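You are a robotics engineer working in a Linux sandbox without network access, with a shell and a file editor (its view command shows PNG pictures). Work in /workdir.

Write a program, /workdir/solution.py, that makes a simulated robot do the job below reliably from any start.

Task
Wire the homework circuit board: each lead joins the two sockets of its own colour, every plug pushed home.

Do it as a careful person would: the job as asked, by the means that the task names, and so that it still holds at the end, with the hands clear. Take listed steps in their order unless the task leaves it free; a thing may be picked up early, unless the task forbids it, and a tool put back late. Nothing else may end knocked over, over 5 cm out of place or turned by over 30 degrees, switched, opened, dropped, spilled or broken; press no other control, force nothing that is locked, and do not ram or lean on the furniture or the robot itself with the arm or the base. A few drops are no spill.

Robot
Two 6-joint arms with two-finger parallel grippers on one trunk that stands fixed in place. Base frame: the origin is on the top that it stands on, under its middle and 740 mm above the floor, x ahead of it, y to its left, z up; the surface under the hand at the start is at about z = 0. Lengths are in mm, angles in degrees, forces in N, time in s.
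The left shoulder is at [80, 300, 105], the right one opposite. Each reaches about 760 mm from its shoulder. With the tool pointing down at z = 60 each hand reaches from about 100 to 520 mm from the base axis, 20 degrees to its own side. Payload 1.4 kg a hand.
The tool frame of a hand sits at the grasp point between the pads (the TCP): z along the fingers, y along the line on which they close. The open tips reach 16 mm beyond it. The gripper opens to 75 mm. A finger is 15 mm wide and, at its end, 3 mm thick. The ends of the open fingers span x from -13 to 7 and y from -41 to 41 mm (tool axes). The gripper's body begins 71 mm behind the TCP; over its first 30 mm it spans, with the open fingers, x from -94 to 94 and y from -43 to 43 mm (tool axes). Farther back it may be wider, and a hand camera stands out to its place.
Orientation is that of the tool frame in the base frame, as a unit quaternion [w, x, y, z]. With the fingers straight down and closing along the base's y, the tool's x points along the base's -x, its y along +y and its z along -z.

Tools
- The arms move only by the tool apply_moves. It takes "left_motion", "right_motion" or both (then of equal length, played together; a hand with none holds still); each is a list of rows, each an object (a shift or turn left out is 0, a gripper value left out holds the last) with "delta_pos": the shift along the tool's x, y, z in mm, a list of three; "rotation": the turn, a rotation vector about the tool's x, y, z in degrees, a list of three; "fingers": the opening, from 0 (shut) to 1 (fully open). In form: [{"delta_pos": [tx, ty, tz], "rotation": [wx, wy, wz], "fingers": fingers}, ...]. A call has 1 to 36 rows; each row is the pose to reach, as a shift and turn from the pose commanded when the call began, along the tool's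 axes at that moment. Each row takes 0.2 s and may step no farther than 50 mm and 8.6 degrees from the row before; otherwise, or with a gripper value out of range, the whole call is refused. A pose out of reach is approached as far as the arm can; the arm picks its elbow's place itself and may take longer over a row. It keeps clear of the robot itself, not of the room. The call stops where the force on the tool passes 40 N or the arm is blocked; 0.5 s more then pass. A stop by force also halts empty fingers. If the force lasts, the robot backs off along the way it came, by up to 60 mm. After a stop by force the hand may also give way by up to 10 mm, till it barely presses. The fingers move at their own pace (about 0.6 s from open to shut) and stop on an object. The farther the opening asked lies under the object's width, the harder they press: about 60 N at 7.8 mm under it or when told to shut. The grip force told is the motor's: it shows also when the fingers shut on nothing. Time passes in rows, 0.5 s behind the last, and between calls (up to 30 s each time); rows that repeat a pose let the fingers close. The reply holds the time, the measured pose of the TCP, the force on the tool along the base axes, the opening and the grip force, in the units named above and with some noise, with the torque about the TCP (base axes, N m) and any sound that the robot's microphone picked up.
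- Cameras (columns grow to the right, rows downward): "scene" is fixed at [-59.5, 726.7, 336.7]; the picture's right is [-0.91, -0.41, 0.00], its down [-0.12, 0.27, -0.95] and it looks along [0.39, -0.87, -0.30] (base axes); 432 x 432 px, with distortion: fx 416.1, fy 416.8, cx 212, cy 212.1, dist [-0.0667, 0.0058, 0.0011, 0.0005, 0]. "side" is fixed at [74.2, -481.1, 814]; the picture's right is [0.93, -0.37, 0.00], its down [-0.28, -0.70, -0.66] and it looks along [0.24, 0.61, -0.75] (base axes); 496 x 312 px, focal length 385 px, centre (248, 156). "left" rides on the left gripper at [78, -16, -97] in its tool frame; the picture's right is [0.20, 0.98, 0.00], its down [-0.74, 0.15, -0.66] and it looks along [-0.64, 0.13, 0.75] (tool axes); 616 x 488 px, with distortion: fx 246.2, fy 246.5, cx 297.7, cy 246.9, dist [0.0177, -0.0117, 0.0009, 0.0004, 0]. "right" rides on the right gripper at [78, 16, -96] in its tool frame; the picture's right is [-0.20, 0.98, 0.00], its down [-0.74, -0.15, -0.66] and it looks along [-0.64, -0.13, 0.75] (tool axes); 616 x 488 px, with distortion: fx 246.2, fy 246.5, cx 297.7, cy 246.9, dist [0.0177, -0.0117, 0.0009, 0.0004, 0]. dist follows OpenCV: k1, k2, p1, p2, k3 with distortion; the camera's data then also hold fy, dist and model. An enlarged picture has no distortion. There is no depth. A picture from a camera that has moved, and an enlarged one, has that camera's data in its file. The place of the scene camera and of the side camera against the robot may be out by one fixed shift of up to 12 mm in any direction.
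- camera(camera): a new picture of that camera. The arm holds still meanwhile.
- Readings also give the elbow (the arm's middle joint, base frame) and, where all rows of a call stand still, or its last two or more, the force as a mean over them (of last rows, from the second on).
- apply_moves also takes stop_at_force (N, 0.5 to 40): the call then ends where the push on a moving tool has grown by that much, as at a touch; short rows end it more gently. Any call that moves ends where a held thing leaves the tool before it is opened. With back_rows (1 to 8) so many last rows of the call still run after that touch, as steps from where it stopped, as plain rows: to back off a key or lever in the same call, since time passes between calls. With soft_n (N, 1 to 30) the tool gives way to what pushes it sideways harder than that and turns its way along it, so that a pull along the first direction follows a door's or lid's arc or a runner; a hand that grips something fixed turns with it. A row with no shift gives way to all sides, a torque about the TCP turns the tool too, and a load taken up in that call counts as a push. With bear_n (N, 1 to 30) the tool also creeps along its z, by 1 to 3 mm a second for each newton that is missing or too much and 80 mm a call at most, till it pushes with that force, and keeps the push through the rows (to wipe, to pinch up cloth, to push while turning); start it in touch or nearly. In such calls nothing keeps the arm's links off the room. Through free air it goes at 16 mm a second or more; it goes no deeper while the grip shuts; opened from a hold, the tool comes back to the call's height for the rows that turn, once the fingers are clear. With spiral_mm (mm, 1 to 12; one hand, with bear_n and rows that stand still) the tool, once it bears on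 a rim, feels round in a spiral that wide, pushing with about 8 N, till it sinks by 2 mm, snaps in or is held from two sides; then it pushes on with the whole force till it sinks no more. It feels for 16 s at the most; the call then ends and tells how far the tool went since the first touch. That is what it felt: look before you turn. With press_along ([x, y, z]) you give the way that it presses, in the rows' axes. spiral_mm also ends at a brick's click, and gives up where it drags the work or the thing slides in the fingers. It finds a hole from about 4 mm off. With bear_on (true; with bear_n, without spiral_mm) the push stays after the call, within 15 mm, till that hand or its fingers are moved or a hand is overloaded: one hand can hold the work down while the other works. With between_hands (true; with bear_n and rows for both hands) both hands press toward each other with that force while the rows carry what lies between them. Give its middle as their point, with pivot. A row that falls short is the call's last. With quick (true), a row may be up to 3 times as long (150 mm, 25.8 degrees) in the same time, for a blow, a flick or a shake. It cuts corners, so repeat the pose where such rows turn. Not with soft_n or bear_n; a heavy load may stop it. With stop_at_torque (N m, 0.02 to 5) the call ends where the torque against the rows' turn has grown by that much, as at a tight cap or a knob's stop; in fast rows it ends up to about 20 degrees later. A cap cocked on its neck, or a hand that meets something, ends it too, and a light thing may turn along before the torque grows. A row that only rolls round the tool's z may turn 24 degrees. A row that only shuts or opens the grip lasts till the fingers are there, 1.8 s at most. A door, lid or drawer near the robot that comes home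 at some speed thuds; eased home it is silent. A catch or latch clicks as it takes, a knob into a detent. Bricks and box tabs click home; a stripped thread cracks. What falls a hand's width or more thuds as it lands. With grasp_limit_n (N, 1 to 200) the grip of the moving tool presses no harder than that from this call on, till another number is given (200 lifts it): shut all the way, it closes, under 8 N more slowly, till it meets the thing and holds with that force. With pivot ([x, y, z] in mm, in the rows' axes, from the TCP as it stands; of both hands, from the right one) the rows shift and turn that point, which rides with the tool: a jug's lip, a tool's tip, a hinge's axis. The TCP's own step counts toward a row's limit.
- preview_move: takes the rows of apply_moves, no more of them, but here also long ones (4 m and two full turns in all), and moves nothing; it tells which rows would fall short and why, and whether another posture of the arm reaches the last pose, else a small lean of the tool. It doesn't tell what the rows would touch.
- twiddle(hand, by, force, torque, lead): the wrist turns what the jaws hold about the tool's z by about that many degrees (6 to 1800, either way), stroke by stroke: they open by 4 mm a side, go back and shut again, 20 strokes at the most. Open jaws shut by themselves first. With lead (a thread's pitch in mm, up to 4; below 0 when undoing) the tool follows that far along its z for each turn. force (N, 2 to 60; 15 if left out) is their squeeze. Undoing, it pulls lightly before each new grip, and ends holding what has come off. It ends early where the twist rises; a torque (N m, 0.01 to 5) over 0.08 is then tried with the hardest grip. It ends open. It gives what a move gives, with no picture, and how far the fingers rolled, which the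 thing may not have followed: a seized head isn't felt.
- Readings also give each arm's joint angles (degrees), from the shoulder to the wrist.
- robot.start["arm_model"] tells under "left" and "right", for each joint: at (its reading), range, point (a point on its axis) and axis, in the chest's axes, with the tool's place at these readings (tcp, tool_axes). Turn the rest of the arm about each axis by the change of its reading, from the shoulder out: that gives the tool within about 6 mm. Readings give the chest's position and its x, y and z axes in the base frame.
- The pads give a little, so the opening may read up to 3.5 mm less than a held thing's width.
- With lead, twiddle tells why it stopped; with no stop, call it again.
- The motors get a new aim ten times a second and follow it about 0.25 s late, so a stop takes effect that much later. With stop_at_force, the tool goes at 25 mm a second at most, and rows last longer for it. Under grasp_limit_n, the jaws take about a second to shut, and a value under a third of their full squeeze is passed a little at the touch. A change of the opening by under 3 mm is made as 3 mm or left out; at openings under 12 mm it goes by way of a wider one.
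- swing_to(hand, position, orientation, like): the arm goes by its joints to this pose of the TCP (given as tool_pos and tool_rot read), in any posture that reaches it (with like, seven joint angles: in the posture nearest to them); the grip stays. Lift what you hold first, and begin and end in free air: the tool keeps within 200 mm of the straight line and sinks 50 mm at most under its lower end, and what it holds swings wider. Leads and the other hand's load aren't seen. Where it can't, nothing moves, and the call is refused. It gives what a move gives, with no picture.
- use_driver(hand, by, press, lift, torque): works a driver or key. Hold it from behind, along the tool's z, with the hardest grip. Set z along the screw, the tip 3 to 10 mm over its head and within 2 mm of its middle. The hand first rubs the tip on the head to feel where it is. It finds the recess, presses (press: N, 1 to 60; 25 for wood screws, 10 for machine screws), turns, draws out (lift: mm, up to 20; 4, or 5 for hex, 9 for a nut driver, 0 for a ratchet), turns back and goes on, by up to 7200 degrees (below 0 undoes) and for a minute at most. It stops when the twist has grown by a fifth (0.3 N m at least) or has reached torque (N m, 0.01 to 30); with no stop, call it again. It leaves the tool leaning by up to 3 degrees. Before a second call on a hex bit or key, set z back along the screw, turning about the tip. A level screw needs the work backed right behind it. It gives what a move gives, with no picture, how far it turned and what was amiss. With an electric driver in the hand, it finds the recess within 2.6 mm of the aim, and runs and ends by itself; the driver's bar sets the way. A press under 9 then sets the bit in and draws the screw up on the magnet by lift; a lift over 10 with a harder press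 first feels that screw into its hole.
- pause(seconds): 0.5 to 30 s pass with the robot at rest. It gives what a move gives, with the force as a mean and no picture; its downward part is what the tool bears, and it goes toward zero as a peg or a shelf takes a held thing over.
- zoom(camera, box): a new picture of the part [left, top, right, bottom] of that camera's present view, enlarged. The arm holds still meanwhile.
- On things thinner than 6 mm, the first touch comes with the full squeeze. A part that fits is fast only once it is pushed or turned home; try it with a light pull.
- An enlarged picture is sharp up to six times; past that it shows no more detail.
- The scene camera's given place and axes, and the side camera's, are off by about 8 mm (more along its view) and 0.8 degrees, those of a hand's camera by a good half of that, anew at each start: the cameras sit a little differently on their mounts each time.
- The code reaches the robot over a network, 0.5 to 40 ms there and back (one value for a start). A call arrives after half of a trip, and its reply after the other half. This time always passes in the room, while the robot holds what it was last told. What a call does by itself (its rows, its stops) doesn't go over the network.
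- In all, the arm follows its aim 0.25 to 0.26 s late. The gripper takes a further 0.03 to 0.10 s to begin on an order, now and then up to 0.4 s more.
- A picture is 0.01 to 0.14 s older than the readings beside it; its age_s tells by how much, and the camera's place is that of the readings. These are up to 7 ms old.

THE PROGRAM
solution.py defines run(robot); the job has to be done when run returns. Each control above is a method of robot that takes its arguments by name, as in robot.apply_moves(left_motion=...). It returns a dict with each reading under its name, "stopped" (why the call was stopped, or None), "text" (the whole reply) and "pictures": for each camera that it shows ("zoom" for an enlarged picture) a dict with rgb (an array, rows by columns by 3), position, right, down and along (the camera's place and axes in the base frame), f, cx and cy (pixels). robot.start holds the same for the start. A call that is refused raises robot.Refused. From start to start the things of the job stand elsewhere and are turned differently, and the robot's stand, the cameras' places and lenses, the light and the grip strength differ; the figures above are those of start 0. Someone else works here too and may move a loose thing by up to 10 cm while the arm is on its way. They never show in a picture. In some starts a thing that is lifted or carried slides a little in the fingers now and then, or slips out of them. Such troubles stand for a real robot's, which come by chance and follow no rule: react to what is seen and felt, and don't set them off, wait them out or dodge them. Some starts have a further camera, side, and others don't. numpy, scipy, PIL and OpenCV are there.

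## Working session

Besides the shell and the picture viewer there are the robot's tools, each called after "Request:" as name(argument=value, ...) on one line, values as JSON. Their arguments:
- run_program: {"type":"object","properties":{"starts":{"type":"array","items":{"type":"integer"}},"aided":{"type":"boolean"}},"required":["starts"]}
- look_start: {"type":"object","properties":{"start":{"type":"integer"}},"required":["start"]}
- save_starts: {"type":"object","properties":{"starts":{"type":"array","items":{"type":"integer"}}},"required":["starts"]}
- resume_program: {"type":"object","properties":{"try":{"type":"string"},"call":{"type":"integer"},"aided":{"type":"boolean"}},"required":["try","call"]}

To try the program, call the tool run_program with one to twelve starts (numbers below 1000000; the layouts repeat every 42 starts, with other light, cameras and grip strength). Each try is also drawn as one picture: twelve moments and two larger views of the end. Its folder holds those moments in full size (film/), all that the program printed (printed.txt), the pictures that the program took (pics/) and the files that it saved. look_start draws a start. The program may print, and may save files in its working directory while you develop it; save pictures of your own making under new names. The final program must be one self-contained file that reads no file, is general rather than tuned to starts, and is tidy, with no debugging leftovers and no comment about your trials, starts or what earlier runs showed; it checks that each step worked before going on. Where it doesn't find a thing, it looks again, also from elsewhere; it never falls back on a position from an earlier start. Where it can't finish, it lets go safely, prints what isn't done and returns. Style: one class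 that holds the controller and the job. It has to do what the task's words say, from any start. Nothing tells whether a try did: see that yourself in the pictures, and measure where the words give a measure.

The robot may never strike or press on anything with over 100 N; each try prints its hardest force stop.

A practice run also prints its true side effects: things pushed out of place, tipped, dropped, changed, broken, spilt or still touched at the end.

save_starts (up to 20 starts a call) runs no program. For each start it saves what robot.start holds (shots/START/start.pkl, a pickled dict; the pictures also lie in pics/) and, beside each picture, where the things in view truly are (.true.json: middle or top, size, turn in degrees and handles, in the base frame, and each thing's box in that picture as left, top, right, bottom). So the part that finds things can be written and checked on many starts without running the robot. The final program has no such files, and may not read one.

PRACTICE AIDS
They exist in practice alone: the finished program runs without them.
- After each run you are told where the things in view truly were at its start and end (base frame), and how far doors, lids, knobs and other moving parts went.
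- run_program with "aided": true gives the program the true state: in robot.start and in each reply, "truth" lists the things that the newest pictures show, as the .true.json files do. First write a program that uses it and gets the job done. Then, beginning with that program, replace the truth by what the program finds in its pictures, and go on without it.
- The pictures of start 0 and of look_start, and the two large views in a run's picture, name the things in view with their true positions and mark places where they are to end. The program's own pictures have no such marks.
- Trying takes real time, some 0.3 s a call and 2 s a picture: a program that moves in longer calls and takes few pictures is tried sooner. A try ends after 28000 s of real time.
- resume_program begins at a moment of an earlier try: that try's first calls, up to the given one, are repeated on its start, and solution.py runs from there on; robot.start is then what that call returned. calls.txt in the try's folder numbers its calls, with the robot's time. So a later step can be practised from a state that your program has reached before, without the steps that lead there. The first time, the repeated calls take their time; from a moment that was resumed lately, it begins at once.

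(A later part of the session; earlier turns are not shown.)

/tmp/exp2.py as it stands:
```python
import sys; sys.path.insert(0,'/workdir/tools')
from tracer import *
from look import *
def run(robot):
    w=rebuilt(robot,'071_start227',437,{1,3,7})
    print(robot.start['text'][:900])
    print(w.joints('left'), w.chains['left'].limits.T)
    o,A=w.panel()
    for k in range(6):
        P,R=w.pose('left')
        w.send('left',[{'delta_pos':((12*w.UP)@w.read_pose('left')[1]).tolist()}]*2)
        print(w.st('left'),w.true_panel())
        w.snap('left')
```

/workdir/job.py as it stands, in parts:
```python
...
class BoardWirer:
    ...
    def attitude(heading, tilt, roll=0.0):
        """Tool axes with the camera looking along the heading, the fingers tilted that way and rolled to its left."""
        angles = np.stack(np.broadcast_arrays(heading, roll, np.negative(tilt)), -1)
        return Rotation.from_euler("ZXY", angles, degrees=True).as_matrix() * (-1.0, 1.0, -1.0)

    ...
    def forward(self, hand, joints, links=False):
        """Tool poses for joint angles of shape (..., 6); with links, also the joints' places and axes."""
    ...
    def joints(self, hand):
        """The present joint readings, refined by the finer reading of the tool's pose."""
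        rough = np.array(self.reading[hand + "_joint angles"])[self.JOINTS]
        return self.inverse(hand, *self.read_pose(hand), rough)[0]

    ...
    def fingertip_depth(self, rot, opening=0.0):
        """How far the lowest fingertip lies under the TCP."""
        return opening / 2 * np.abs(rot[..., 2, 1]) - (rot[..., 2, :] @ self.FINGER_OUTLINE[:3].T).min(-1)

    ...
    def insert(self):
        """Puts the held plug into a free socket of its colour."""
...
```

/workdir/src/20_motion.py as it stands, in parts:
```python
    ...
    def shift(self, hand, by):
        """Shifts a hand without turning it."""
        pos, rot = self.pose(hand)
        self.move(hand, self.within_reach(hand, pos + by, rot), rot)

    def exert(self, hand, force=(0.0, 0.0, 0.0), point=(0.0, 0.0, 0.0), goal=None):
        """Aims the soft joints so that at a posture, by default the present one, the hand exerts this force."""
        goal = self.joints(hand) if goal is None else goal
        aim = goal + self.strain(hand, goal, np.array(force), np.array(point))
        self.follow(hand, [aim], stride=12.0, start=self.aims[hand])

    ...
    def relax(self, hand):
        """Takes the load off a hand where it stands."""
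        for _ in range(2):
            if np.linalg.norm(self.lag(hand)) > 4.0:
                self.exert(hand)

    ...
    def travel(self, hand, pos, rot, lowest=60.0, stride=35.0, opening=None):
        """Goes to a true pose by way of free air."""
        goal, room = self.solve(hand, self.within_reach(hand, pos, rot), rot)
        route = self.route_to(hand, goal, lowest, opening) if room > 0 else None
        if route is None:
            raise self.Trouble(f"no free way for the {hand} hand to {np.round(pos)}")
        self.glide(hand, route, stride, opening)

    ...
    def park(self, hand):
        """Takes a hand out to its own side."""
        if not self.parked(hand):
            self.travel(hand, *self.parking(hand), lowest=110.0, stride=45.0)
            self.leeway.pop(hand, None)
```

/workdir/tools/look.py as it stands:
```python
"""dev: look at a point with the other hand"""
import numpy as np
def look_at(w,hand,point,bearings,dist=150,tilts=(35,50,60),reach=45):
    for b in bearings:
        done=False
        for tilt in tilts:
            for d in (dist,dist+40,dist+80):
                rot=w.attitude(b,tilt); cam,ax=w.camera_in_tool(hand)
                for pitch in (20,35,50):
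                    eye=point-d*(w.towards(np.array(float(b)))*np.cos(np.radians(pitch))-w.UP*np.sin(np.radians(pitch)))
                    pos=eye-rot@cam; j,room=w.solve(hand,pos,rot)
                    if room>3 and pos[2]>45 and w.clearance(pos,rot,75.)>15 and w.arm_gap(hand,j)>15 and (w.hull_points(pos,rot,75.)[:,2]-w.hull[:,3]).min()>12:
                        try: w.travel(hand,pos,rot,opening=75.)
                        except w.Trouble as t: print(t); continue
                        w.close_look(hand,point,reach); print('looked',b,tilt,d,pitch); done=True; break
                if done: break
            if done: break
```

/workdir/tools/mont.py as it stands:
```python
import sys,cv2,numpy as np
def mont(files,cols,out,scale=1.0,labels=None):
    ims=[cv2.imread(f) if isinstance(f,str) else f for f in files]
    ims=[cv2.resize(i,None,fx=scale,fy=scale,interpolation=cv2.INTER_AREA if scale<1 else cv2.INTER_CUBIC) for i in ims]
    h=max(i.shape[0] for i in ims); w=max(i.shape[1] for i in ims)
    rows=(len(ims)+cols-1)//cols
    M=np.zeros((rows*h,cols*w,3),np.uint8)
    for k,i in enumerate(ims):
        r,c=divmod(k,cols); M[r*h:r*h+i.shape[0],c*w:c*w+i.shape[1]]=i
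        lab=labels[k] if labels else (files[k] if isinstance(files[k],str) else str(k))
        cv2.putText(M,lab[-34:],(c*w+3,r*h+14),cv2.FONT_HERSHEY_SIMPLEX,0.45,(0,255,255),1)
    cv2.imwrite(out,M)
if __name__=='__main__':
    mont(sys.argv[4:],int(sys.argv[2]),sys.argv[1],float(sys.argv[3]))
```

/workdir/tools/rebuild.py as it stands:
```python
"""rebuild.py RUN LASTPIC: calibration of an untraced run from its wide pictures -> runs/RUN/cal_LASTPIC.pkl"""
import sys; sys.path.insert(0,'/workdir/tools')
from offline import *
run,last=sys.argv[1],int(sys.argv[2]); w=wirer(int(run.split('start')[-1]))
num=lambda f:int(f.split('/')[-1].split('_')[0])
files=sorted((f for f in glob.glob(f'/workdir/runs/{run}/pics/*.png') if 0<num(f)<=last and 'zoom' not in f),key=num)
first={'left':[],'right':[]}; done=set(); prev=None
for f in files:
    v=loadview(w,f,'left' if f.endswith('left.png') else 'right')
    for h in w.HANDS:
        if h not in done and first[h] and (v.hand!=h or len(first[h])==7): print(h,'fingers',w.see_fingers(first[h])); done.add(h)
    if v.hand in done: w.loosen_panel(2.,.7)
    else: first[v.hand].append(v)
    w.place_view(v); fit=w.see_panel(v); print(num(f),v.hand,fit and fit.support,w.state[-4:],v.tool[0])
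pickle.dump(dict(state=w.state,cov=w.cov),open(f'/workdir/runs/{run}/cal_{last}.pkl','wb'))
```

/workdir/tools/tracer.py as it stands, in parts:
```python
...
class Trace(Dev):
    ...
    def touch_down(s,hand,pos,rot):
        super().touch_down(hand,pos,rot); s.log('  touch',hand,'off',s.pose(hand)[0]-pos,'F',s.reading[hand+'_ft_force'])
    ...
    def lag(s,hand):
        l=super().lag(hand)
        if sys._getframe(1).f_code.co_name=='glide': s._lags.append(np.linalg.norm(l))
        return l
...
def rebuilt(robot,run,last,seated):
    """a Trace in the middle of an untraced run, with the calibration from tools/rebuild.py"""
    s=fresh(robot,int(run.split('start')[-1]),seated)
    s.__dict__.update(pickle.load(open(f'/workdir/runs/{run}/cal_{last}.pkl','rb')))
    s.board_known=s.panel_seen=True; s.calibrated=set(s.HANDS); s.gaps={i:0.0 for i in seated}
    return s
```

Request:
resume_program(try="071_start227", call=408, aided=true)

```text
start 227: the program ran to its end; ended at 586 s after 12 calls; force stops 0; side effects: none; picture: runs/074_start227/film.png
truly, at the start (base frame, mm): yellow test lead middle [256.0, 170.0, 3.0]; yellow banana plug middle [160.0, 258.0, 6.0], turned 38.0 degrees; yellow banana plug middle [191.0, 283.0, 6.0], turned 38.0 degrees; blue test lead middle [244.0, 25.0, 5.0]; blue banana plug middle [218.0, 167.0, 7.0], turned 8.0 degrees; blue banana plug middle [276.0, 130.0, 6.0], turned 5.0 degrees; red test lead middle [260.0, -165.0, 5.0]; red banana plug middle [143.0, -180.0, 6.0], turned 88.0 degrees; red banana plug middle [145.0, -139.0, 6.0], turned 88.0 degrees; black test lead middle [278.0, 162.0, 5.0]; black banana plug middle [288.0, 282.0, 6.0], turned -14.0 degrees; black banana plug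 middle [327.0, 272.0, 6.0], turned -13.0 degrees; homework circuit board middle [449.0, 105.0, 62.0], turned -77.0 degrees; yellow fish t-shirt middle [426.0, 628.0, 32.0], its own corners (two of the hem, then the upper outer ends) [[408.0, 619.0, 21.0], [429.0, 613.0, 1.0], [445.0, 688.0, 1.0], [450.0, 523.0, 8.0]], the middle of its top edge [488.0, 624.0, 1.0], 19% lying open
truly, at the end (base frame, mm): yellow test lead middle [240.0, 145.0, 5.0]; yellow banana plug middle [166.0, 255.0, 6.0], turned 25.0 degrees; yellow banana plug middle [204.0, 267.0, 6.0], turned 24.0 degrees; blue test lead middle [244.0, 112.0, 18.0]; blue banana plug middle [368.0, 192.0, 45.0], turned -76.0 degrees; blue banana plug middle [348.0, 115.0, 6.0], turned 110.0 degrees; red test lead middle [260.0, -165.0, 5.0]; red banana plug middle [143.0, -180.0, 6.0], turned 88.0 degrees; red banana plug middle [145.0, -139.0, 6.0], turned 88.0 degrees; black test lead middle [330.0, 31.0, 24.0]; black banana plug middle [423.0, -48.0, 45.0], turned 102.0 degrees; black banana plug middle [386.0, 112.0, 45.0], turned -77.0 degrees; homework circuit board middle [449.0, 105.0, 62.0], turned -77.0 degrees
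time_s: 580.0
left_tool_pos: [365.2, 149.0, 44.2]
left_tool_rot: [-0.065, 0.927, 0.339, 0.145]
left_ft_force: [-1.0, -1.2, 3.7]
left_ft_torque: [-0.05, 0.05, 0.0]
left_width: 24.1
left_finger_force: 0.1
left_joint angles: [42.2, 14.2, 0.0, 112.6, 52.1, 108.2, -97.9]
left_elbow: [123.0, 243.1, 360.9]
right_tool_pos: [278.9, -394.6, 188.6]
right_tool_rot: [0.177, 0.183, 0.967, -0.008]
right_ft_force: [1.2, 0.4, -0.1]
right_ft_torque: [-0.01, -0.04, -0.04]
right_width: 24.4
right_finger_force: 0.1
right_joint angles: [-25.7, -14.3, 0.0, 102.3, 72.0, 85.7, -3.5]
right_elbow: [18.8, -280.0, 361.0]
left joints allow a turn about the tool's z of: [10.0, -230.0]
chest position: [-0.1, -0.1, 105.1]
chest axes: [[1.0, 0.0, 0.0], [0.0, 1.0, 0.0], [0.0, 0.0, 1.0]]
[ 42.2  14.3 112.5  52.  108.3 -97.8] [[-148.  -88.    2.  -88.    2. -118.]
 [ 173.  118.  175.   88.  178.  118.]]
pos [370.2 161.3  43.6] w 24.1 F [0.3, 0.6, -0.9] T [-0.06, 0.06, -0.03] (array([400.3,  93.8,  44. ]), 13.0)
pos [371.4 160.2  55.8] w 24.1 F [-0.4, 1.0, -1.3] T [-0.07, 0.04, 0.0] (array([400.3,  93.8,  44. ]), 13.0)
pos [371.5 161.1  68.3] w 24.1 F [0.3, -0.6, -0.5] T [-0.08, 0.05, -0.03] (array([400.3,  93.8,  44. ]), 13.0)
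pos [371.9 161.3  79.2] w 24.1 F [0.5, 0.0, -0.3] T [-0.08, 0.02, -0.02] (array([400.3,  93.8,  44. ]), 13.0)
pos [371.  161.   92.9] w 24.1 F [0.6, 0.3, -0.4] T [-0.06, 0.05, -0.04] (array([400.3,  93.8,  44. ]), 13.0)
pos [371.2 161.4 103.8] w 24.1 F [0.1, -0.2, -1.9] T [-0.03, 0.03, -0.01] (array([400.3,  93.8,  44. ]), 13.0)
```

```bash
cd /workdir; cp solution.py /tmp/exp2.py; cp runs/job_071.py solution.py; R=$(ls -d runs/*_start227 | tail -1); echo $R; python tools/mont.py viz/a.png 3 1 $(ls $R/pics/*.png)
```

```text
runs/074_start227
```

View /workdir/viz/a.png

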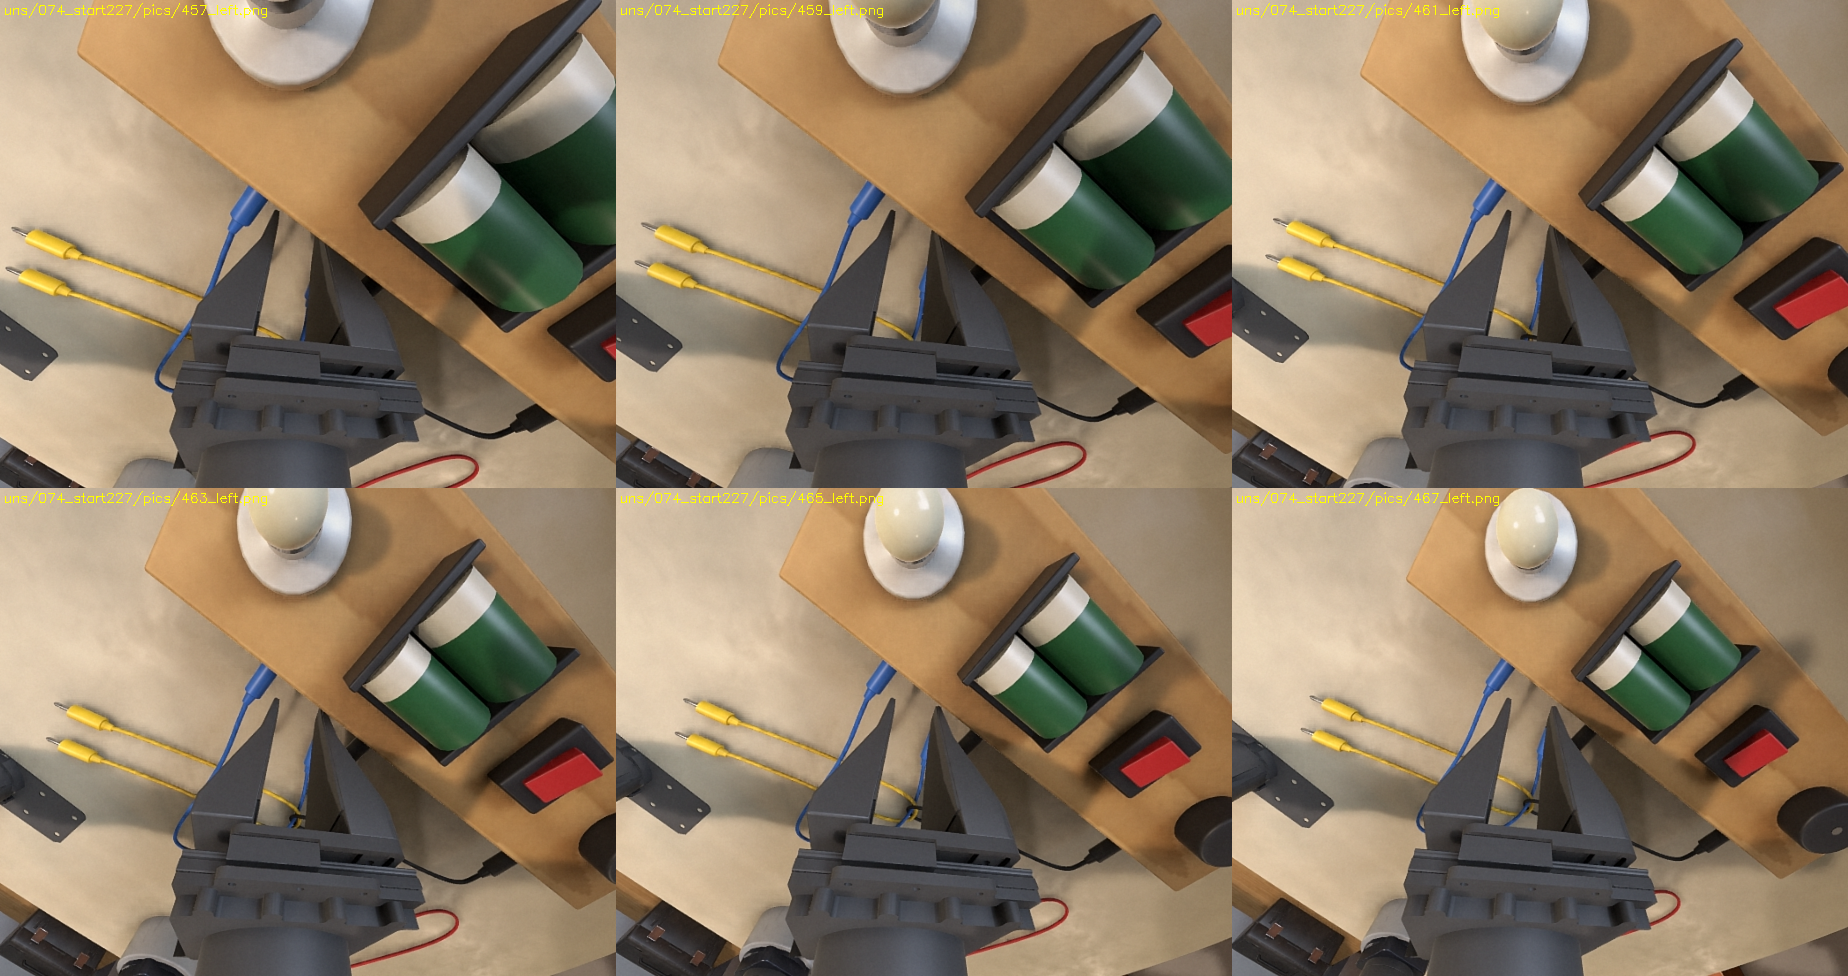

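```bash
cd /workdir; cat > solution.py <<'F'
import sys; sys.path.insert(0,'/workdir/tools')
from tracer import *
def felt(w,hand):
    j=w.joints(hand); pos,_,places,axes=w.forward(hand,j,links=True)
    tq=np.cross(axes,pos-places)/1000@w.reading[hand+'_ft_force']+axes@w.reading[hand+'_ft_torque']
    d=np.degrees(tq/w.STIFFNESS)
    return pos-w.forward(hand,j-d)[0],d
def run(robot):
    w=rebuilt(robot,'071_start227',437,{1,3,7})
    def show(h,tag):
        l,d=felt(w,h); print(tag,h[0],'book',w.lag(h),'felt',l,'| joints book',w.joints(h)-w.aims[h],'felt',d)
    show('left','start')
    w.shift('left',90*w.UP); show('left','up')
    for h,sd in (('left',1),('right',-1)):
        for x,y,z,hd,t in ((250,250,150,0,10),(400,330,140,30,35),(200,100,100,-40,5),(480,300,160,0,40),(300,300,60,90,0),(330,320,60,0,30)):
            try: w.travel(h,np.array([x,sd*y,z],float),w.attitude(sd*hd,t),opening=0.)
            except w.Trouble as e: print(e); continue
            show(h,'free')
        rot=w.attitude(0,30); pos=np.array([330,sd*320,w.fingertip_depth(rot)])
        w.touch_down(h,pos,rot); show(h,'touch'); rest=w.joints(h)
        for f in (5,12,20):
            w.exert(h,-f*rot[2],w.FINGER_OUTLINE[2],rest); show(h,f'press {f}')
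        w.relax(h); show(h,'relaxed'); w.shift(h,40*w.UP); show(h,'lifted'); w.park(h); show(h,'parked')
F
```

```text
(no output)
```

Request:
resume_program(try="071_start227", call=408, aided=true)

```text
start 227: the program ran to its end; ended at 653 s after 35 calls; force stops 0; side effects: none; picture: runs/075_start227/film.png
truly, at the start (base frame, mm): yellow test lead middle [256.0, 170.0, 3.0]; yellow banana plug middle [160.0, 258.0, 6.0], turned 38.0 degrees; yellow banana plug middle [191.0, 283.0, 6.0], turned 38.0 degrees; blue test lead middle [244.0, 25.0, 5.0]; blue banana plug middle [218.0, 167.0, 7.0], turned 8.0 degrees; blue banana plug middle [276.0, 130.0, 6.0], turned 5.0 degrees; red test lead middle [260.0, -165.0, 5.0]; red banana plug middle [143.0, -180.0, 6.0], turned 88.0 degrees; red banana plug middle [145.0, -139.0, 6.0], turned 88.0 degrees; black test lead middle [278.0, 162.0, 5.0]; black banana plug middle [288.0, 282.0, 6.0], turned -14.0 degrees; black banana plug middle [327.0, 272.0, 6.0], turned -13.0 degrees; homework circuit board middle [449.0, 105.0, 62.0], turned -77.0 degrees; yellow fish t-shirt middle [426.0, 628.0, 32.0], its own corners (two of the hem, then the upper outer ends) [[408.0, 619.0, 21.0], [429.0, 613.0, 1.0], [445.0, 688.0, 1.0], [450.0, 523.0, 8.0]], the middle of its top edge [488.0, 624.0, 1.0], 19% lying open
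truly, at the end (base frame, mm): yellow test lead middle [240.0, 145.0, 5.0]; yellow banana plug middle [166.0, 255.0, 6.0], turned 25.0 degrees; yellow banana plug middle [204.0, 267.0, 6.0], turned 24.0 degrees; blue test lead middle [244.0, 112.0, 18.0]; blue banana plug middle [368.0, 192.0, 45.0], turned -76.0 degrees; blue banana plug middle [348.0, 115.0, 6.0], turned 110.0 degrees; red test lead middle [260.0, -165.0, 5.0]; red banana plug middle [143.0, -180.0, 6.0], turned 88.0 degrees; red banana plug middle [145.0, -139.0, 6.0], turned 88.0 degrees; black test lead middle [330.0, 31.0, 24.0]; black banana plug middle [423.0, -48.0, 45.0], turned 102.0 degrees; black banana plug middle [386.0, 112.0, 45.0], turned -77.0 degrees; yellow fish t-shirt middle [426.0, 628.0, 32.0], its own corners (two of the hem, then the upper outer ends) [[408.0, 619.0, 21.0], [429.0, 613.0, 1.0], [445.0, 688.0, 1.0], [450.0, 523.0, 8.0]], the middle of its top edge [488.0, 624.0, 1.0], 19% lying open; homework circuit board middle [449.0, 105.0, 62.0], turned -77.0 degrees
.   0.3  0. ] felt [-0.  -0.4 -0.2  0.5  0.5 -0.1]
press 12 l book [39.2  3.1 28.3] felt [27.7  1.  20.8] | joints book [ 0.2 -2.1 -2.3 -5.4  0.2 -0. ] felt [ 0.1 -1.4 -1.8 -3.8 -0.4  0.1]
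press 20 l book [67.2  7.4 41.6] felt [62.7  0.7 38.2] | joints book [-0.4 -3.1 -4.1 -8.8 -0.3 -0.3] felt [ 0.2 -2.7 -3.7 -8.5 -1.5  0.4]
relaxed l book [ 0.9 -1.2  0.4] felt [-13.7   0.   -9.3] | joints book [ 0.3  0.2 -0.2  0.   0.2  0.2] felt [-0.1  0.2  0.6  2.6  0.3 -0.1]
lifted l book [-1.8  0.8 -0.3] felt [-6.6 -0.7 -6.4] | joints book [-0.2 -0.3  0.2  0.2 -0.2 -0.3] felt [ 0.   0.4  0.5  1.  -0.  -0.1]
parked l book [ 0.2 -0.7 -2.7] felt [-8.4 -5.8 -5.9] | joints book [ 0.  -0.3  0.8 -0.6 -0.1  0.4] felt [ 0.1  0.2  0.5  2.2 -0.3  0.2]
free r book [0.6 0.1 1.6] felt [1.  2.5 1.5] | joints book [-0.2  0.3 -0.6  0.4 -0.3 -0.1] felt [ 0.1 -0.1 -0.2 -0.2 -0.7  0.1]
free r book [-2.5  1.9 -1.2] felt [-14.6   1.5  -8.7] | joints book [ 0.5 -0.4  0.5  0.1  0.4  0.1] felt [ 0.   0.   0.5  3.3 -0.4 -0.1]
free r book [ 1.6 -1.7  0. ] felt [ 6.2 -4.  -0.4] | joints book [-0.3 -0.7  0.6 -0.5  0.4  0.2] felt [-0.3 -0.  -0.  -0.1  1.9 -0.4]
free r book [ 2.7 -0.8 -3.9] felt [-22.9   1.2 -24.7] | joints book [-0.1  1.  -0.5 -0.  -0.  -0.4] felt [0.1 0.6 1.2 5.5 0.  0.3]
free r book [0.3 4.5 1.7] felt [ 3.  -1.8 -0.1] | joints book [ 1.1 -0.5 -0.   0.2  0.1  0.7] felt [-0.1 -0.  -0.1 -0.7  0.4  0.1]
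free r book [-0.5 -1.6  0.3] felt [-19.7  -2.1 -12.5] | joints book [-0.5  0.  -0.1  0.3 -0.3 -0.1] felt [-0.2  0.3  0.8  3.8  1.1 -0.5]
touch r book [0.1 0.1 0.5] felt [-1.8  1.1 -1.1] | joints book [ 0.1 -0.1 -0.   0.1  0.1 -0.1] felt [ 0.1  0.1  0.1  0.4 -0.1 -0. ]
press 5 r book [17.4 -2.9 12. ] felt [13.6 -1.   9.1] | joints book [-0.2 -0.9 -1.  -2.4 -0.  -0.2] felt [ 0.  -0.6 -0.8 -1.9 -0.1  0.4]
press 12 r book [42.6 -5.3 26.4] felt [26.7 -0.8 18.2] | joints book [-0.  -2.1 -2.5 -5.6  0.  -0.2] felt [ 0.1 -1.5 -1.6 -3.4 -0.7  0. ]
press 20 r book [71.4 -8.9 37.7] felt [ 85.3 -11.3  38.9] | joints book [-0.2 -3.4 -4.  -9.3 -0.1 -0.4] felt [ -0.1  -3.3  -4.4 -12.    0.2  -0.5]
relaxed r book [-0.3  0.4  0.5] felt [-6.1 -4.6 -6.4] | joints book [ 0.1 -0.2  0.1  0.   0.  -0. ] felt [-0.2  0.6  0.6  0.4  1.3 -0.6]
lifted r book [-0.9 -0.3 -2.1] felt [-2.   1.2 -2. ] | joints book [-0.1 -0.   0.5 -0.4 -0.   0. ] felt [ 0.1  0.1  0.2  0.2 -0.2 -0. ]
parked r book [-0.1  1.7 -0.4] felt [-6.2  6.1 -4.4] | joints book [ 0.7 -0.2  0.3 -0.1  0.6  0.4] felt [ 0.1  0.2  0.5  1.7 -0.7  0.4]
```

```bash
cd /workdir; cp solution.py /tmp/exp3.py; cp runs/job_071.py solution.py; for r in 066_start196 066_start205 058_start38 068_start205; do echo == $r; grep -B3 -A2 "holds the" runs/$r/trace.txt | cut -c1-170 | head -14; done
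```

```text
== 066_start196
[483 692s]   picked w 10.9 56.7 held [-6.3  0.  14.3]
[484 692s]   held change along -1.4 up 5.1 side 0.6 pitch -0.5 tip 5.0 looks 1
[488 700s]   glide left lags [ 2.  9. 18.] to [334. 168.  64.]
[488 700s] TROUBLE something holds the left hand back
[489 701s]   beside left [340. 163.  17.] tilt 35.0 cost 2.4 -> [310. 215.  17.]
[493 706s]   touch left off [ 1.7 -0.7  1. ] F [-1.1, 0.8, -0.1]
--
[516 735s]   shut 11.8/8 11.5/20 True
[519 738s]   picked w 10.9 57.1 held [-4.6 -0.   8.7]
[521 742s]   glide left lags [18.] to [333. 230.  61.]
[521 742s] TROUBLE something holds the left hand back
[522 743s]   beside left [333. 230.  16.] tilt 2.0 cost 3.5 -> [273. 230.  16.]
[524 747s]   glide left lags [39.] to [328. 233.  65.]
--
== 066_start205
[257 391s]   shut 11.9/9 11.5/21 True
[260 394s]   picked w 11.2 56.1 held [-3.3 -0.  10.2]
[263 398s]   glide left lags [ 9. 34.] to [212.  40.  64.]
[263 398s] TROUBLE something holds the left hand back
[264 399s]   beside left [217.  38.  16.] tilt 2.0 cost 5.5 -> [232.  64.  16.]
[268 404s]   touch left off [ 1.  -1.6  4.4] F [0.4, -0.4, -0.5]
--
[295 444s]   shut 13.7/8 12.8/19 True
[298 447s]   picked w 11.2 56.0 held [-3.  0. 11.]
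[302 454s]   glide right lags [ 4.  7. 22.] to [244.  53.  67.]
[302 454s] TROUBLE something holds the right hand back
[303 454s]   beside right [248.  56.  16.] tilt 2.0 cost 4.2 -> [283.  85.  16.]
[307 459s]   touch right off [ 2.3 -0.8  9.8] F [0.4, 0.7, 1.1]
== 058_start38
[44 476s]   touch left off [-0.1 -0.4  1.1] F [0.1, -3.0, 3.1]
[45 478s]   shut 3.1/6 False
[47 482s]   glide left lags [24.] to [323.  52.  18.]
[47 482s] TROUBLE something holds the left hand back
[52 488s]   glide left lags [3. 4.] to [333.  81. 151.]
[54 490s]   glide left lags [2. 1.] to [263.  97. 243.]
--
[74 515s]   touch right off [-0.2  0.3  1. ] F [1.2, 0.5, -0.1]
[75 518s]   shut 3.2/6 False
[78 523s]   glide right lags [10. 14.] to [300.  30.  18.]
[78 523s] TROUBLE something holds the right hand back
[83 529s]   glide right lags [3. 2.] to [336.  43. 148.]
[86 532s]   glide right lags [1. 1. 1.] to [267.  19. 243.]
--
== 068_start205
[1122 1538s]   shut 13.9/7 12.4/19 13.7/6 12.4/18 False
[1125 1541s]   picked w 11.3 55.6 held [-5.3 -0.   8.1]
[1128 1546s]   glide right lags [ 4. 34.] to [221. -29.  62.]
[1128 1546s] TROUBLE something holds the right hand back
[1128 1546s]   beside right [226. -30.  16.] tilt 2.0 cost 3.3 -> [166. -30.  16.]
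[1130 1550s]   glide right lags [29.] to [221. -31.  60.]
--
[1172 1606s]   shut 12.1/8 11.5/21 True
[1175 1609s]   picked w 11.2 56.2 held [-1.8  0.   9.1]
[1178 1614s]   glide left lags [ 5. 34.] to [219. -26.  62.]
[1178 1614s] TROUBLE something holds the left hand back
[1179 1615s]   beside left [223. -22.  16.] tilt 2.0 cost 2.9 -> [177. -61.  16.]
[1181 1619s]   glide left lags [35.] to [219. -26.  65.]
```

```bash
cd /workdir; for s in 223 224 232 233; do echo == $s; cat runs/071_start$s/printed.txt; done; grep -c "did not go into" runs/06[26]*/printed.txt runs/070*/printed.txt runs/044*/printed.txt | grep -v ":0"; python tools/rebuild.py 071_start224 3000 | awk '{printf "%s;", $0}' | sed 's/  */ /g' | cut -c1-7000
```

```text
== 223
the black plug cannot be pushed in as it is held
the red plug did not go into its socket
== 224
the black plug did not go into its socket
the black plug did not go into its socket
the black plug did not go into its socket
Not done: the red plug is not home in socket 5 from the left.
== 232
something holds the left hand back
the black plug did not go into its socket
the fingers did not close on the red plug
== 233
the right hand was stopped in row 4 (right hand): the held thing left the tool; the commanded pose is now the measured one
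the yellow plug did not go into its socket
the red plug cannot be pushed in as it is held
the red plug did not go into its socket
runs/062_start133/printed.txt:1
runs/066_start163/printed.txt:1
runs/066_start192/printed.txt:1
runs/044_start32/printed.txt:1
runs/044_start34/printed.txt:1
runs/044_start38/printed.txt:1
runs/044_start39/printed.txt:1
8 right 220 [410.1 128.7 44. 11.4] [ 244.2 -144.5 219.5];11 right 251 [409.7 128.3 44. 11.4] [296.6 60.2 132.3];13 right 223 [405.1 128.6 44.1 11.6] [317.8 77.6 110.1];16 right 146 [403.4 130.2 44.1 11.8] [278. -8.6 116.5];18 right 242 [405.8 130. 44.2 11.5] [339.4 -6.7 110.1];20 right 232 [406.1 129.9 44.2 11.4] [306.5 65.6 92. ];23 right 220 [406.1 130.1 44.2 11.5] [264.6 26.1 146.6];right fingers True;27 left 239 [415.3 129.5 44.2 10.3] [255.9 156.2 208.9];29 left 190 [410.9 130.1 44.3 10.8] [301.8 49.6 131.6];32 left 269 [406.9 129. 44.4 11.4] [318.9 70.2 109.4];34 left 149 [405.4 129.3 44.4 11.6] [238.5 205.8 118.9];37 left 259 [404.9 129.8 44.4 11.7] [289.7 228.3 108.2];39 left 236 [405.2 129.9 44.4 11.6] [291.4 146.3 88.6];41 left 260 [405.5 130. 44.4 11.6] [247.8 99. 151. ];left fingers True;44 left 241 [405.8 130.6 44.2 11.6] [397.6 4.9 127. ];46 left 239 [405.3 130.4 44.2 11.5] [360.2 122.8 147. ];49 left 207 [405.2 130.4 44.1 11.5] [336.5 237.9 150.5];51 left 202 [405.3 130.7 44.1 11.6] [336.9 246.8 150.4];84 left 180 [405.4 130.5 44.1 11.7] [219. 111.9 151.2];114 right 197 [405.6 130.3 44.1 11.4] [312.6 127.3 101.9];116 right 198 [405.6 130.3 44.1 11.4] [312.6 127.3 101.9];128 right 247 [404.8 130.8 44.1 11.4] [347.7 131.9 73.7];131 right 250 [406.2 130.1 44.1 11.3] [354.2 137.1 70. ];133 right 249 [408.1 129.6 44.1 11. ] [368. 137.6 62.3];145 right 249 [406.1 130.6 44.1 11.3] [348. 133.6 79.1];148 right 247 [406.7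 130. 44.1 11.3] [356. 137.1 66.7];150 right 251 [408.3 129.6 44.1 11. ] [368.9 137.8 64. ];185 left 199 [405.9 130.2 44.1 11.5] [315. 113.3 152.3];188 left 181 [404.5 130. 44.1 11.3] [322.5 82. 146.6];207 left 199 [405.1 130.3 44.1 11.6] [302.4 128.1 96.1];209 left 200 [405.2 130.4 44.1 11.6] [302.4 128.1 96.1];220 left 253 [405.5 129.5 44.1 11.6] [339.9 137.8 74.9];223 left 252 [405.9 130.2 44.1 11.7] [348.7 137.6 62.6];225 left 250 [406.9 131.8 44.2 12. ] [362.5 144.3 60.2];242 left 234 [405.5 131. 44.1 11.7] [381.1 145.7 144.3];253 left 50 [403.8 131.5 44.1 11.5] [101.7 419.2 150.7];262 left 224 [405. 129.9 44.1 11.5] [267.8 195.4 150.1];267 left 183 [404.3 129.6 44.1 11.6] [272.9 -2.8 150.1];302 right 214 [404.9 129.9 44.1 11.4] [337.1 -33.4 97.6];305 right 218 [405. 130. 44.1 11.4] [337.1 -33.4 97.7];315 right 211 [404.7 131.3 44.1 11.6] [372.4 -29.9 80.1];318 right 198 [404.5 131.5 44.1 11.6] [380.4 -23.7 69.4];320 right 177 [407.1 130.1 44. 11.3] [396.8 -21.8 66. ];330 right 205 [405.1 131.3 44. 11.5] [370.7 -27.9 76.9];333 right 199 [406.1 130.2 44. 11.4] [379.9 -22.3 69.4];335 right 178 [407.9 129.9 44. 11.2] [397.7 -24. 66.9];360 right 165 [406.2 129.4 44. 11.5] [219.6 -36. 153.6];372 left 159 [404.2 129.2 44.1 11.6] [290.8 66. 152.6];392 right 216 [404.5 130. 44.1 11.5] [340.6 -33.4 93.6];394 right 214 [404.6 130. 44.1 11.5] [340.6 -33.4 93.6];404 right 201 [404.7 131. 44.1 11.6] [375. -25.5 73.8];407 right 184 [406. 129.7 44.1 11.4] [384.2 -21.8 61.4];410 right 175 [408. 129.8 44.1 11.2] [397.7 -22.5 65.6];419 right 204 [406.9 129.7 44.1 11.3] [380.2 -27.2 81.6];423 right 179 [406.3 129.7 44.1 11.3] [385.2 -24.8 60.9];425 right 177 [407.9 129.5 44.1 11.2] [398.5 -23.1 62.7];446 right 240 [406.8 129.9 44. 11.5] [327.3 4.8 153.4];459 left None [406.8 129.9 44.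 11.5] [382.7 34.6 123.7];463 left 234 [407.3 130.2 44. 11.7] [251. 150.7 216.4];499 right 113 [405.9 130.1 44. 11.5] [ 402.9 -131.4 151.8];522 right 96 [405.4 129.1 44. 11.5] [ 358.5 -128.7 125.7];542 right 217 [404.6 130.4 44. 11.4] [339.4 -36.1 94.2];544 right 225 [404.4 130.6 44. 11.4] [339.3 -36.1 94.2];555 right 234 [404.1 131.3 44. 11.6] [374.8 -27.9 72.7];558 right 228 [404.8 130.7 44. 11.5] [383.1 -24.5 60.5];560 right 225 [407.2 130.3 44. 11.3] [397.1 -24.1 57.2];577 right 209 [405.4 131.6 44. 11.8] [395.1 -28.6 144.5];588 left 211 [405.8 129.9 44. 11.6] [264.3 219.2 153.4];613 right 200 [405.2 130.1 44. 11.5] [327.4 4.4 99.1];615 right 209 [405.1 130.3 44. 11.5] [327.4 4.5 99.1];625 right 228 [404.2 131.2 44. 11.6] [362.2 10. 72.2];628 right 224 [405.4 130.2 44. 11.5] [371.2 14.6 63.8];630 right 220 [407.4 129.7 44. 11.2] [385.9 15.4 57.4];654 left 177 [406.3 129.3 44. 11.6] [422.2 21.7 139.9];657 left 181 [406.4 130.5 44. 11.7] [221.5 223.8 151.2];679 right 137 [406.5 130.9 44. 11.5] [288.9 206.3 98.5];681 right 140 [406.5 131. 44. 11.4] [288.9 206.3 98.4];691 right 204 [405.2 131.2 44. 11.4] [329.5 213.4 66.3];694 right 206 [406.2 130.2 44. 11.3] [334.3 216.8 65.4];696 right 188 [408.1 129.2 44. 10.9] [348.8 218.2 56.9];724 left 195 [405.5 129.8 44. 11.5] [366.5 224.4 141.2];727 left 157 [405.5 129.6 44. 11.5] [176.3 245.7 148.9];753 right 179 [406.1 130.1 44. 11.6] [318.9 48.7 101.8];755 right 177 [406.1 130.2 44. 11.6] [318.9 48.7 101.8];765 right 216 [405.4 130.3 44. 11.7] [354.7 57.1 70.5];768 right 216 [406.8 128.9 44. 11.5] [363.9 59.3 66. ];770 right 194 [408. 128.9 44. 11.3] [376.9 57.2 56.8];795 left 190 [405.6 130. 44. 11.5] [364.1 55.5 139.4];798 left 158 [406.3 130.1 44. 11.6] [178. 246.7 152.6];829 left 174 [405.8 129.9 44. 11.6] [288.9 253.9 150.4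];847 left 170 [405.2 129.5 44. 11.6] [278.9 248.9 95.2];850 left 169 [405.2 129.7 44. 11.6] [279. 249.2 94.9];860 left 158 [406.2 130. 44. 11.6] [316.2 256.7 74.3];863 left 145 [406.7 131. 44. 11.7] [326. 258.1 60.7];865 left 140 [407.4 131.2 44. 11.7] [336.7 264.6 58. ];881 left 159 [408.5 132. 44. 10.5] [357.3 266. 142. ];887 right 136 [407.6 132.2 44. 10.3] [ 239.4 -131.9 148.4];912 left 157 [408.5 132. 44. 10.5] [299.2 175.7 97.6];916 left 157 [408.6 132. 44. 10.5] [299.2 175.7 97.6];926 left 202 [409.2 131.2 44. 10.4] [336.9 185.6 73.6];929 left 174 [409.7 132.3 44. 10.6] [347.8 184.9 62.9];931 left 176 [410.7 133.3 44. 10.8] [360. 189.7 58.9];944 left 200 [408.9 132.6 44. 10.4] [377.4 188.2 141.7];952 right 111 [407.6 131.9 44. 10.4] [ 238.7 -129.8 149.2];980 left 158 [408.5 132.4 44. 10.4] [316.2 92.5 97.3];982 left 157 [408.6 132.5 44. 10.4] [316.2 92.5 97.2];992 left 207 [409. 131.6 44. 10.4] [352.7 102.5 76.9];995 left 197 [409.8 132.6 44. 10.5] [362.6 100.2 64.4];997 left 197 [410.4 133.7 44. 10.8] [373.3 107.7 60.9];1009 left 181 [417.9 139.5 44. 7.4] [392.3 114.2 57.3];1018 left 182 [417.4 138.8 44. 7.2] [399.1 113.9 143.3];1021 left 182 [417. 138.5 44. 7.2] [392.2 159.8 137.9];1025 left 178 [417. 138.2 44. 7.2] [369. 71.6 142.4];1029 left 201 [417.4 137.9 44. 7.2] [373.6 113. 85.3];1031 left 205 [418. 139. 44. 7.4] [391.2 114. 67.8];1033 left 202 [417.8 139.2 44. 7.4] [393.5 114.5 56.2];1041 left 185 [417.8 139.2 44. 7.4] [393.3 115.4 52.7];1066 left 178 [419. 139.5 44. 6.6] [399.2 115. 142.7];1069 left 185 [418.9 139.4 44. 6.5] [394.1 161.6 137.7];1073 left 177 [418.8 139. 44. 6.4] [370. 73.5 142.8];1077 left 202 [419.5 139. 44. 6.5] [374.7 113.3 85.4];1079 left 200 [419.9 140. 44. 6.7] [394.5 114.8 68.2];1081 left 200 [419.8 140.1 44. 6.7] [396.5 115.6 56.3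];1089 left 187 [420. 140.2 44. 6.7] [396.1 117. 51.1];1101 left 140 [419.5 139.4 44. 6.8] [307.8 125. 16.7];1111 left 145 [418.8 139.5 44. 6
```

```bash
cd /workdir; cat > /tmp/pk.py <<'F'
"""pk.py COLS SCALE run:n,n,... ; wide pictures are cropped round the fingertips with c"""
import sys,glob,cv2; sys.path.insert(0,'/workdir/tools')
from mont import mont
ims,labs=[],[]
for a in sys.argv[3:]:
    run,ns=a.split(':')
    for n in ns.split(','):
        f=glob.glob(f'/workdir/runs/{run}/pics/{int(n.rstrip("c")):03d}_*.png')[0]; im=cv2.imread(f)
        if n.endswith('c'): im=cv2.resize(im[90:253,197:402],(616,488),interpolation=cv2.INTER_CUBIC) if 0 else cv2.resize(im[110:305,176:422],(616,488),interpolation=cv2.INTER_CUBIC)
        ims.append(im); labs.append(run[-3:]+' '+f.split('/')[-1])
mont(ims,int(sys.argv[1]),'/workdir/viz/a.png',float(sys.argv[2]),labs)
F
ls runs/071_start224/pics | grep png | sort -n | awk -F_ '($1>110 && $1<160)||($1>300&&$1<440)||$1>990' | sed 's/.png//;s/_zoom/z/;s/_left/l/;s/_right/r/' | tr '\n' ' '; python /tmp/pk.py 4 0.75 071_start224:127,130,133c,144,147,150c,317,320c,329,332,335c,406,410c,418,422,425c
```

```text
113z 114r 116r 127z 128r 130z 131r 133r 144z 145r 147z 148r 150r 301z 302r 305r 314z 315r 317z 318r 320r 329z 330r 332z 333r 335r 360r 361z 362z 372l 373z 376z 378z 388z 391z 392r 394r 403z 404r 406z 407r 410r 418z 419r 422z 423r 425r 991z 992l 994z 995l 997l 1008z 1009l 1018l 1019z 1021l 1022z 1025l 1026z 1029l 1031l 1033l 1039z 1041l 1066l 1067z 1069l 1070z 1073l 1074z 1077l 1079l 1081l 1087z 1089l 1101l 1107z 1110z 1111l 1113l 1122z 1123l 1125z 1126l 1128l 1139z 1140l 1149l 1150z 1153l 1154z 1157l 1158z 1161l 1163l 1165l 1171z 1173l 1195l 1196z 1198l 1199z 1202l 1203z 1206l 1208l 1210l 1217z 1219l 1231l 1236z 1239z 1240l 1242l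 1251z 1252l 1254z 1255l 1257l 1269z 1270l 1281l 1282z 1284l 1285z 1288l 1289z 1292l 1294l 1296l 1302z 1304l 1331l 1332z 1334l 1335z 1338l 1339z 
```

View /workdir/viz/a.png

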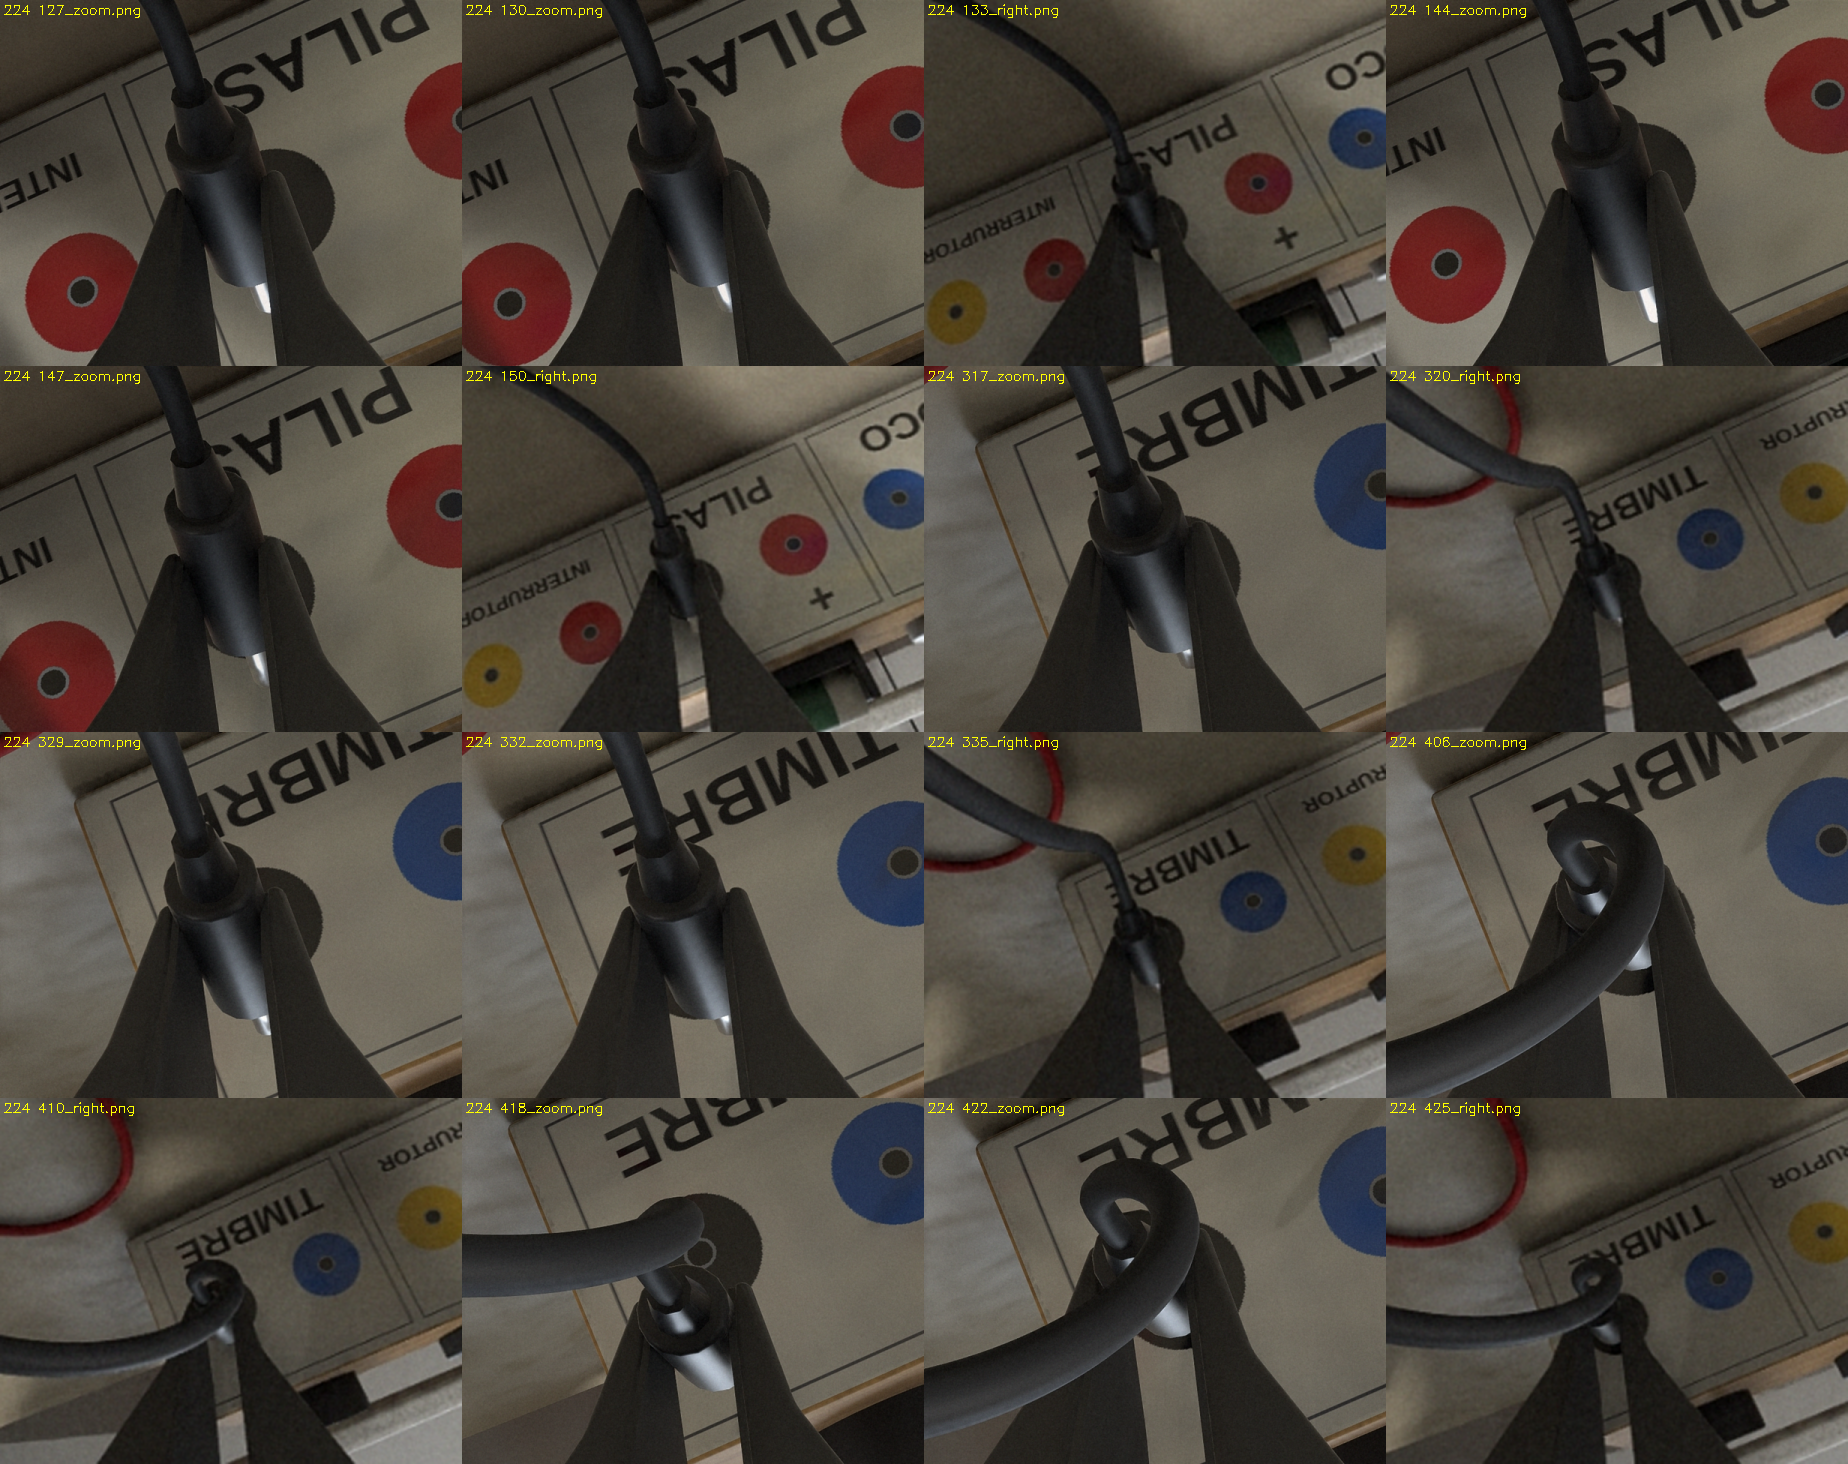

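```bash
cd /workdir; python /tmp/pk.py 4 0.75 071_start224:982,992,997,1009,1019,1022,1026,1029,1101,1111,1123,1128,1150,1154,1332,1339
```

```text
(no output)
```

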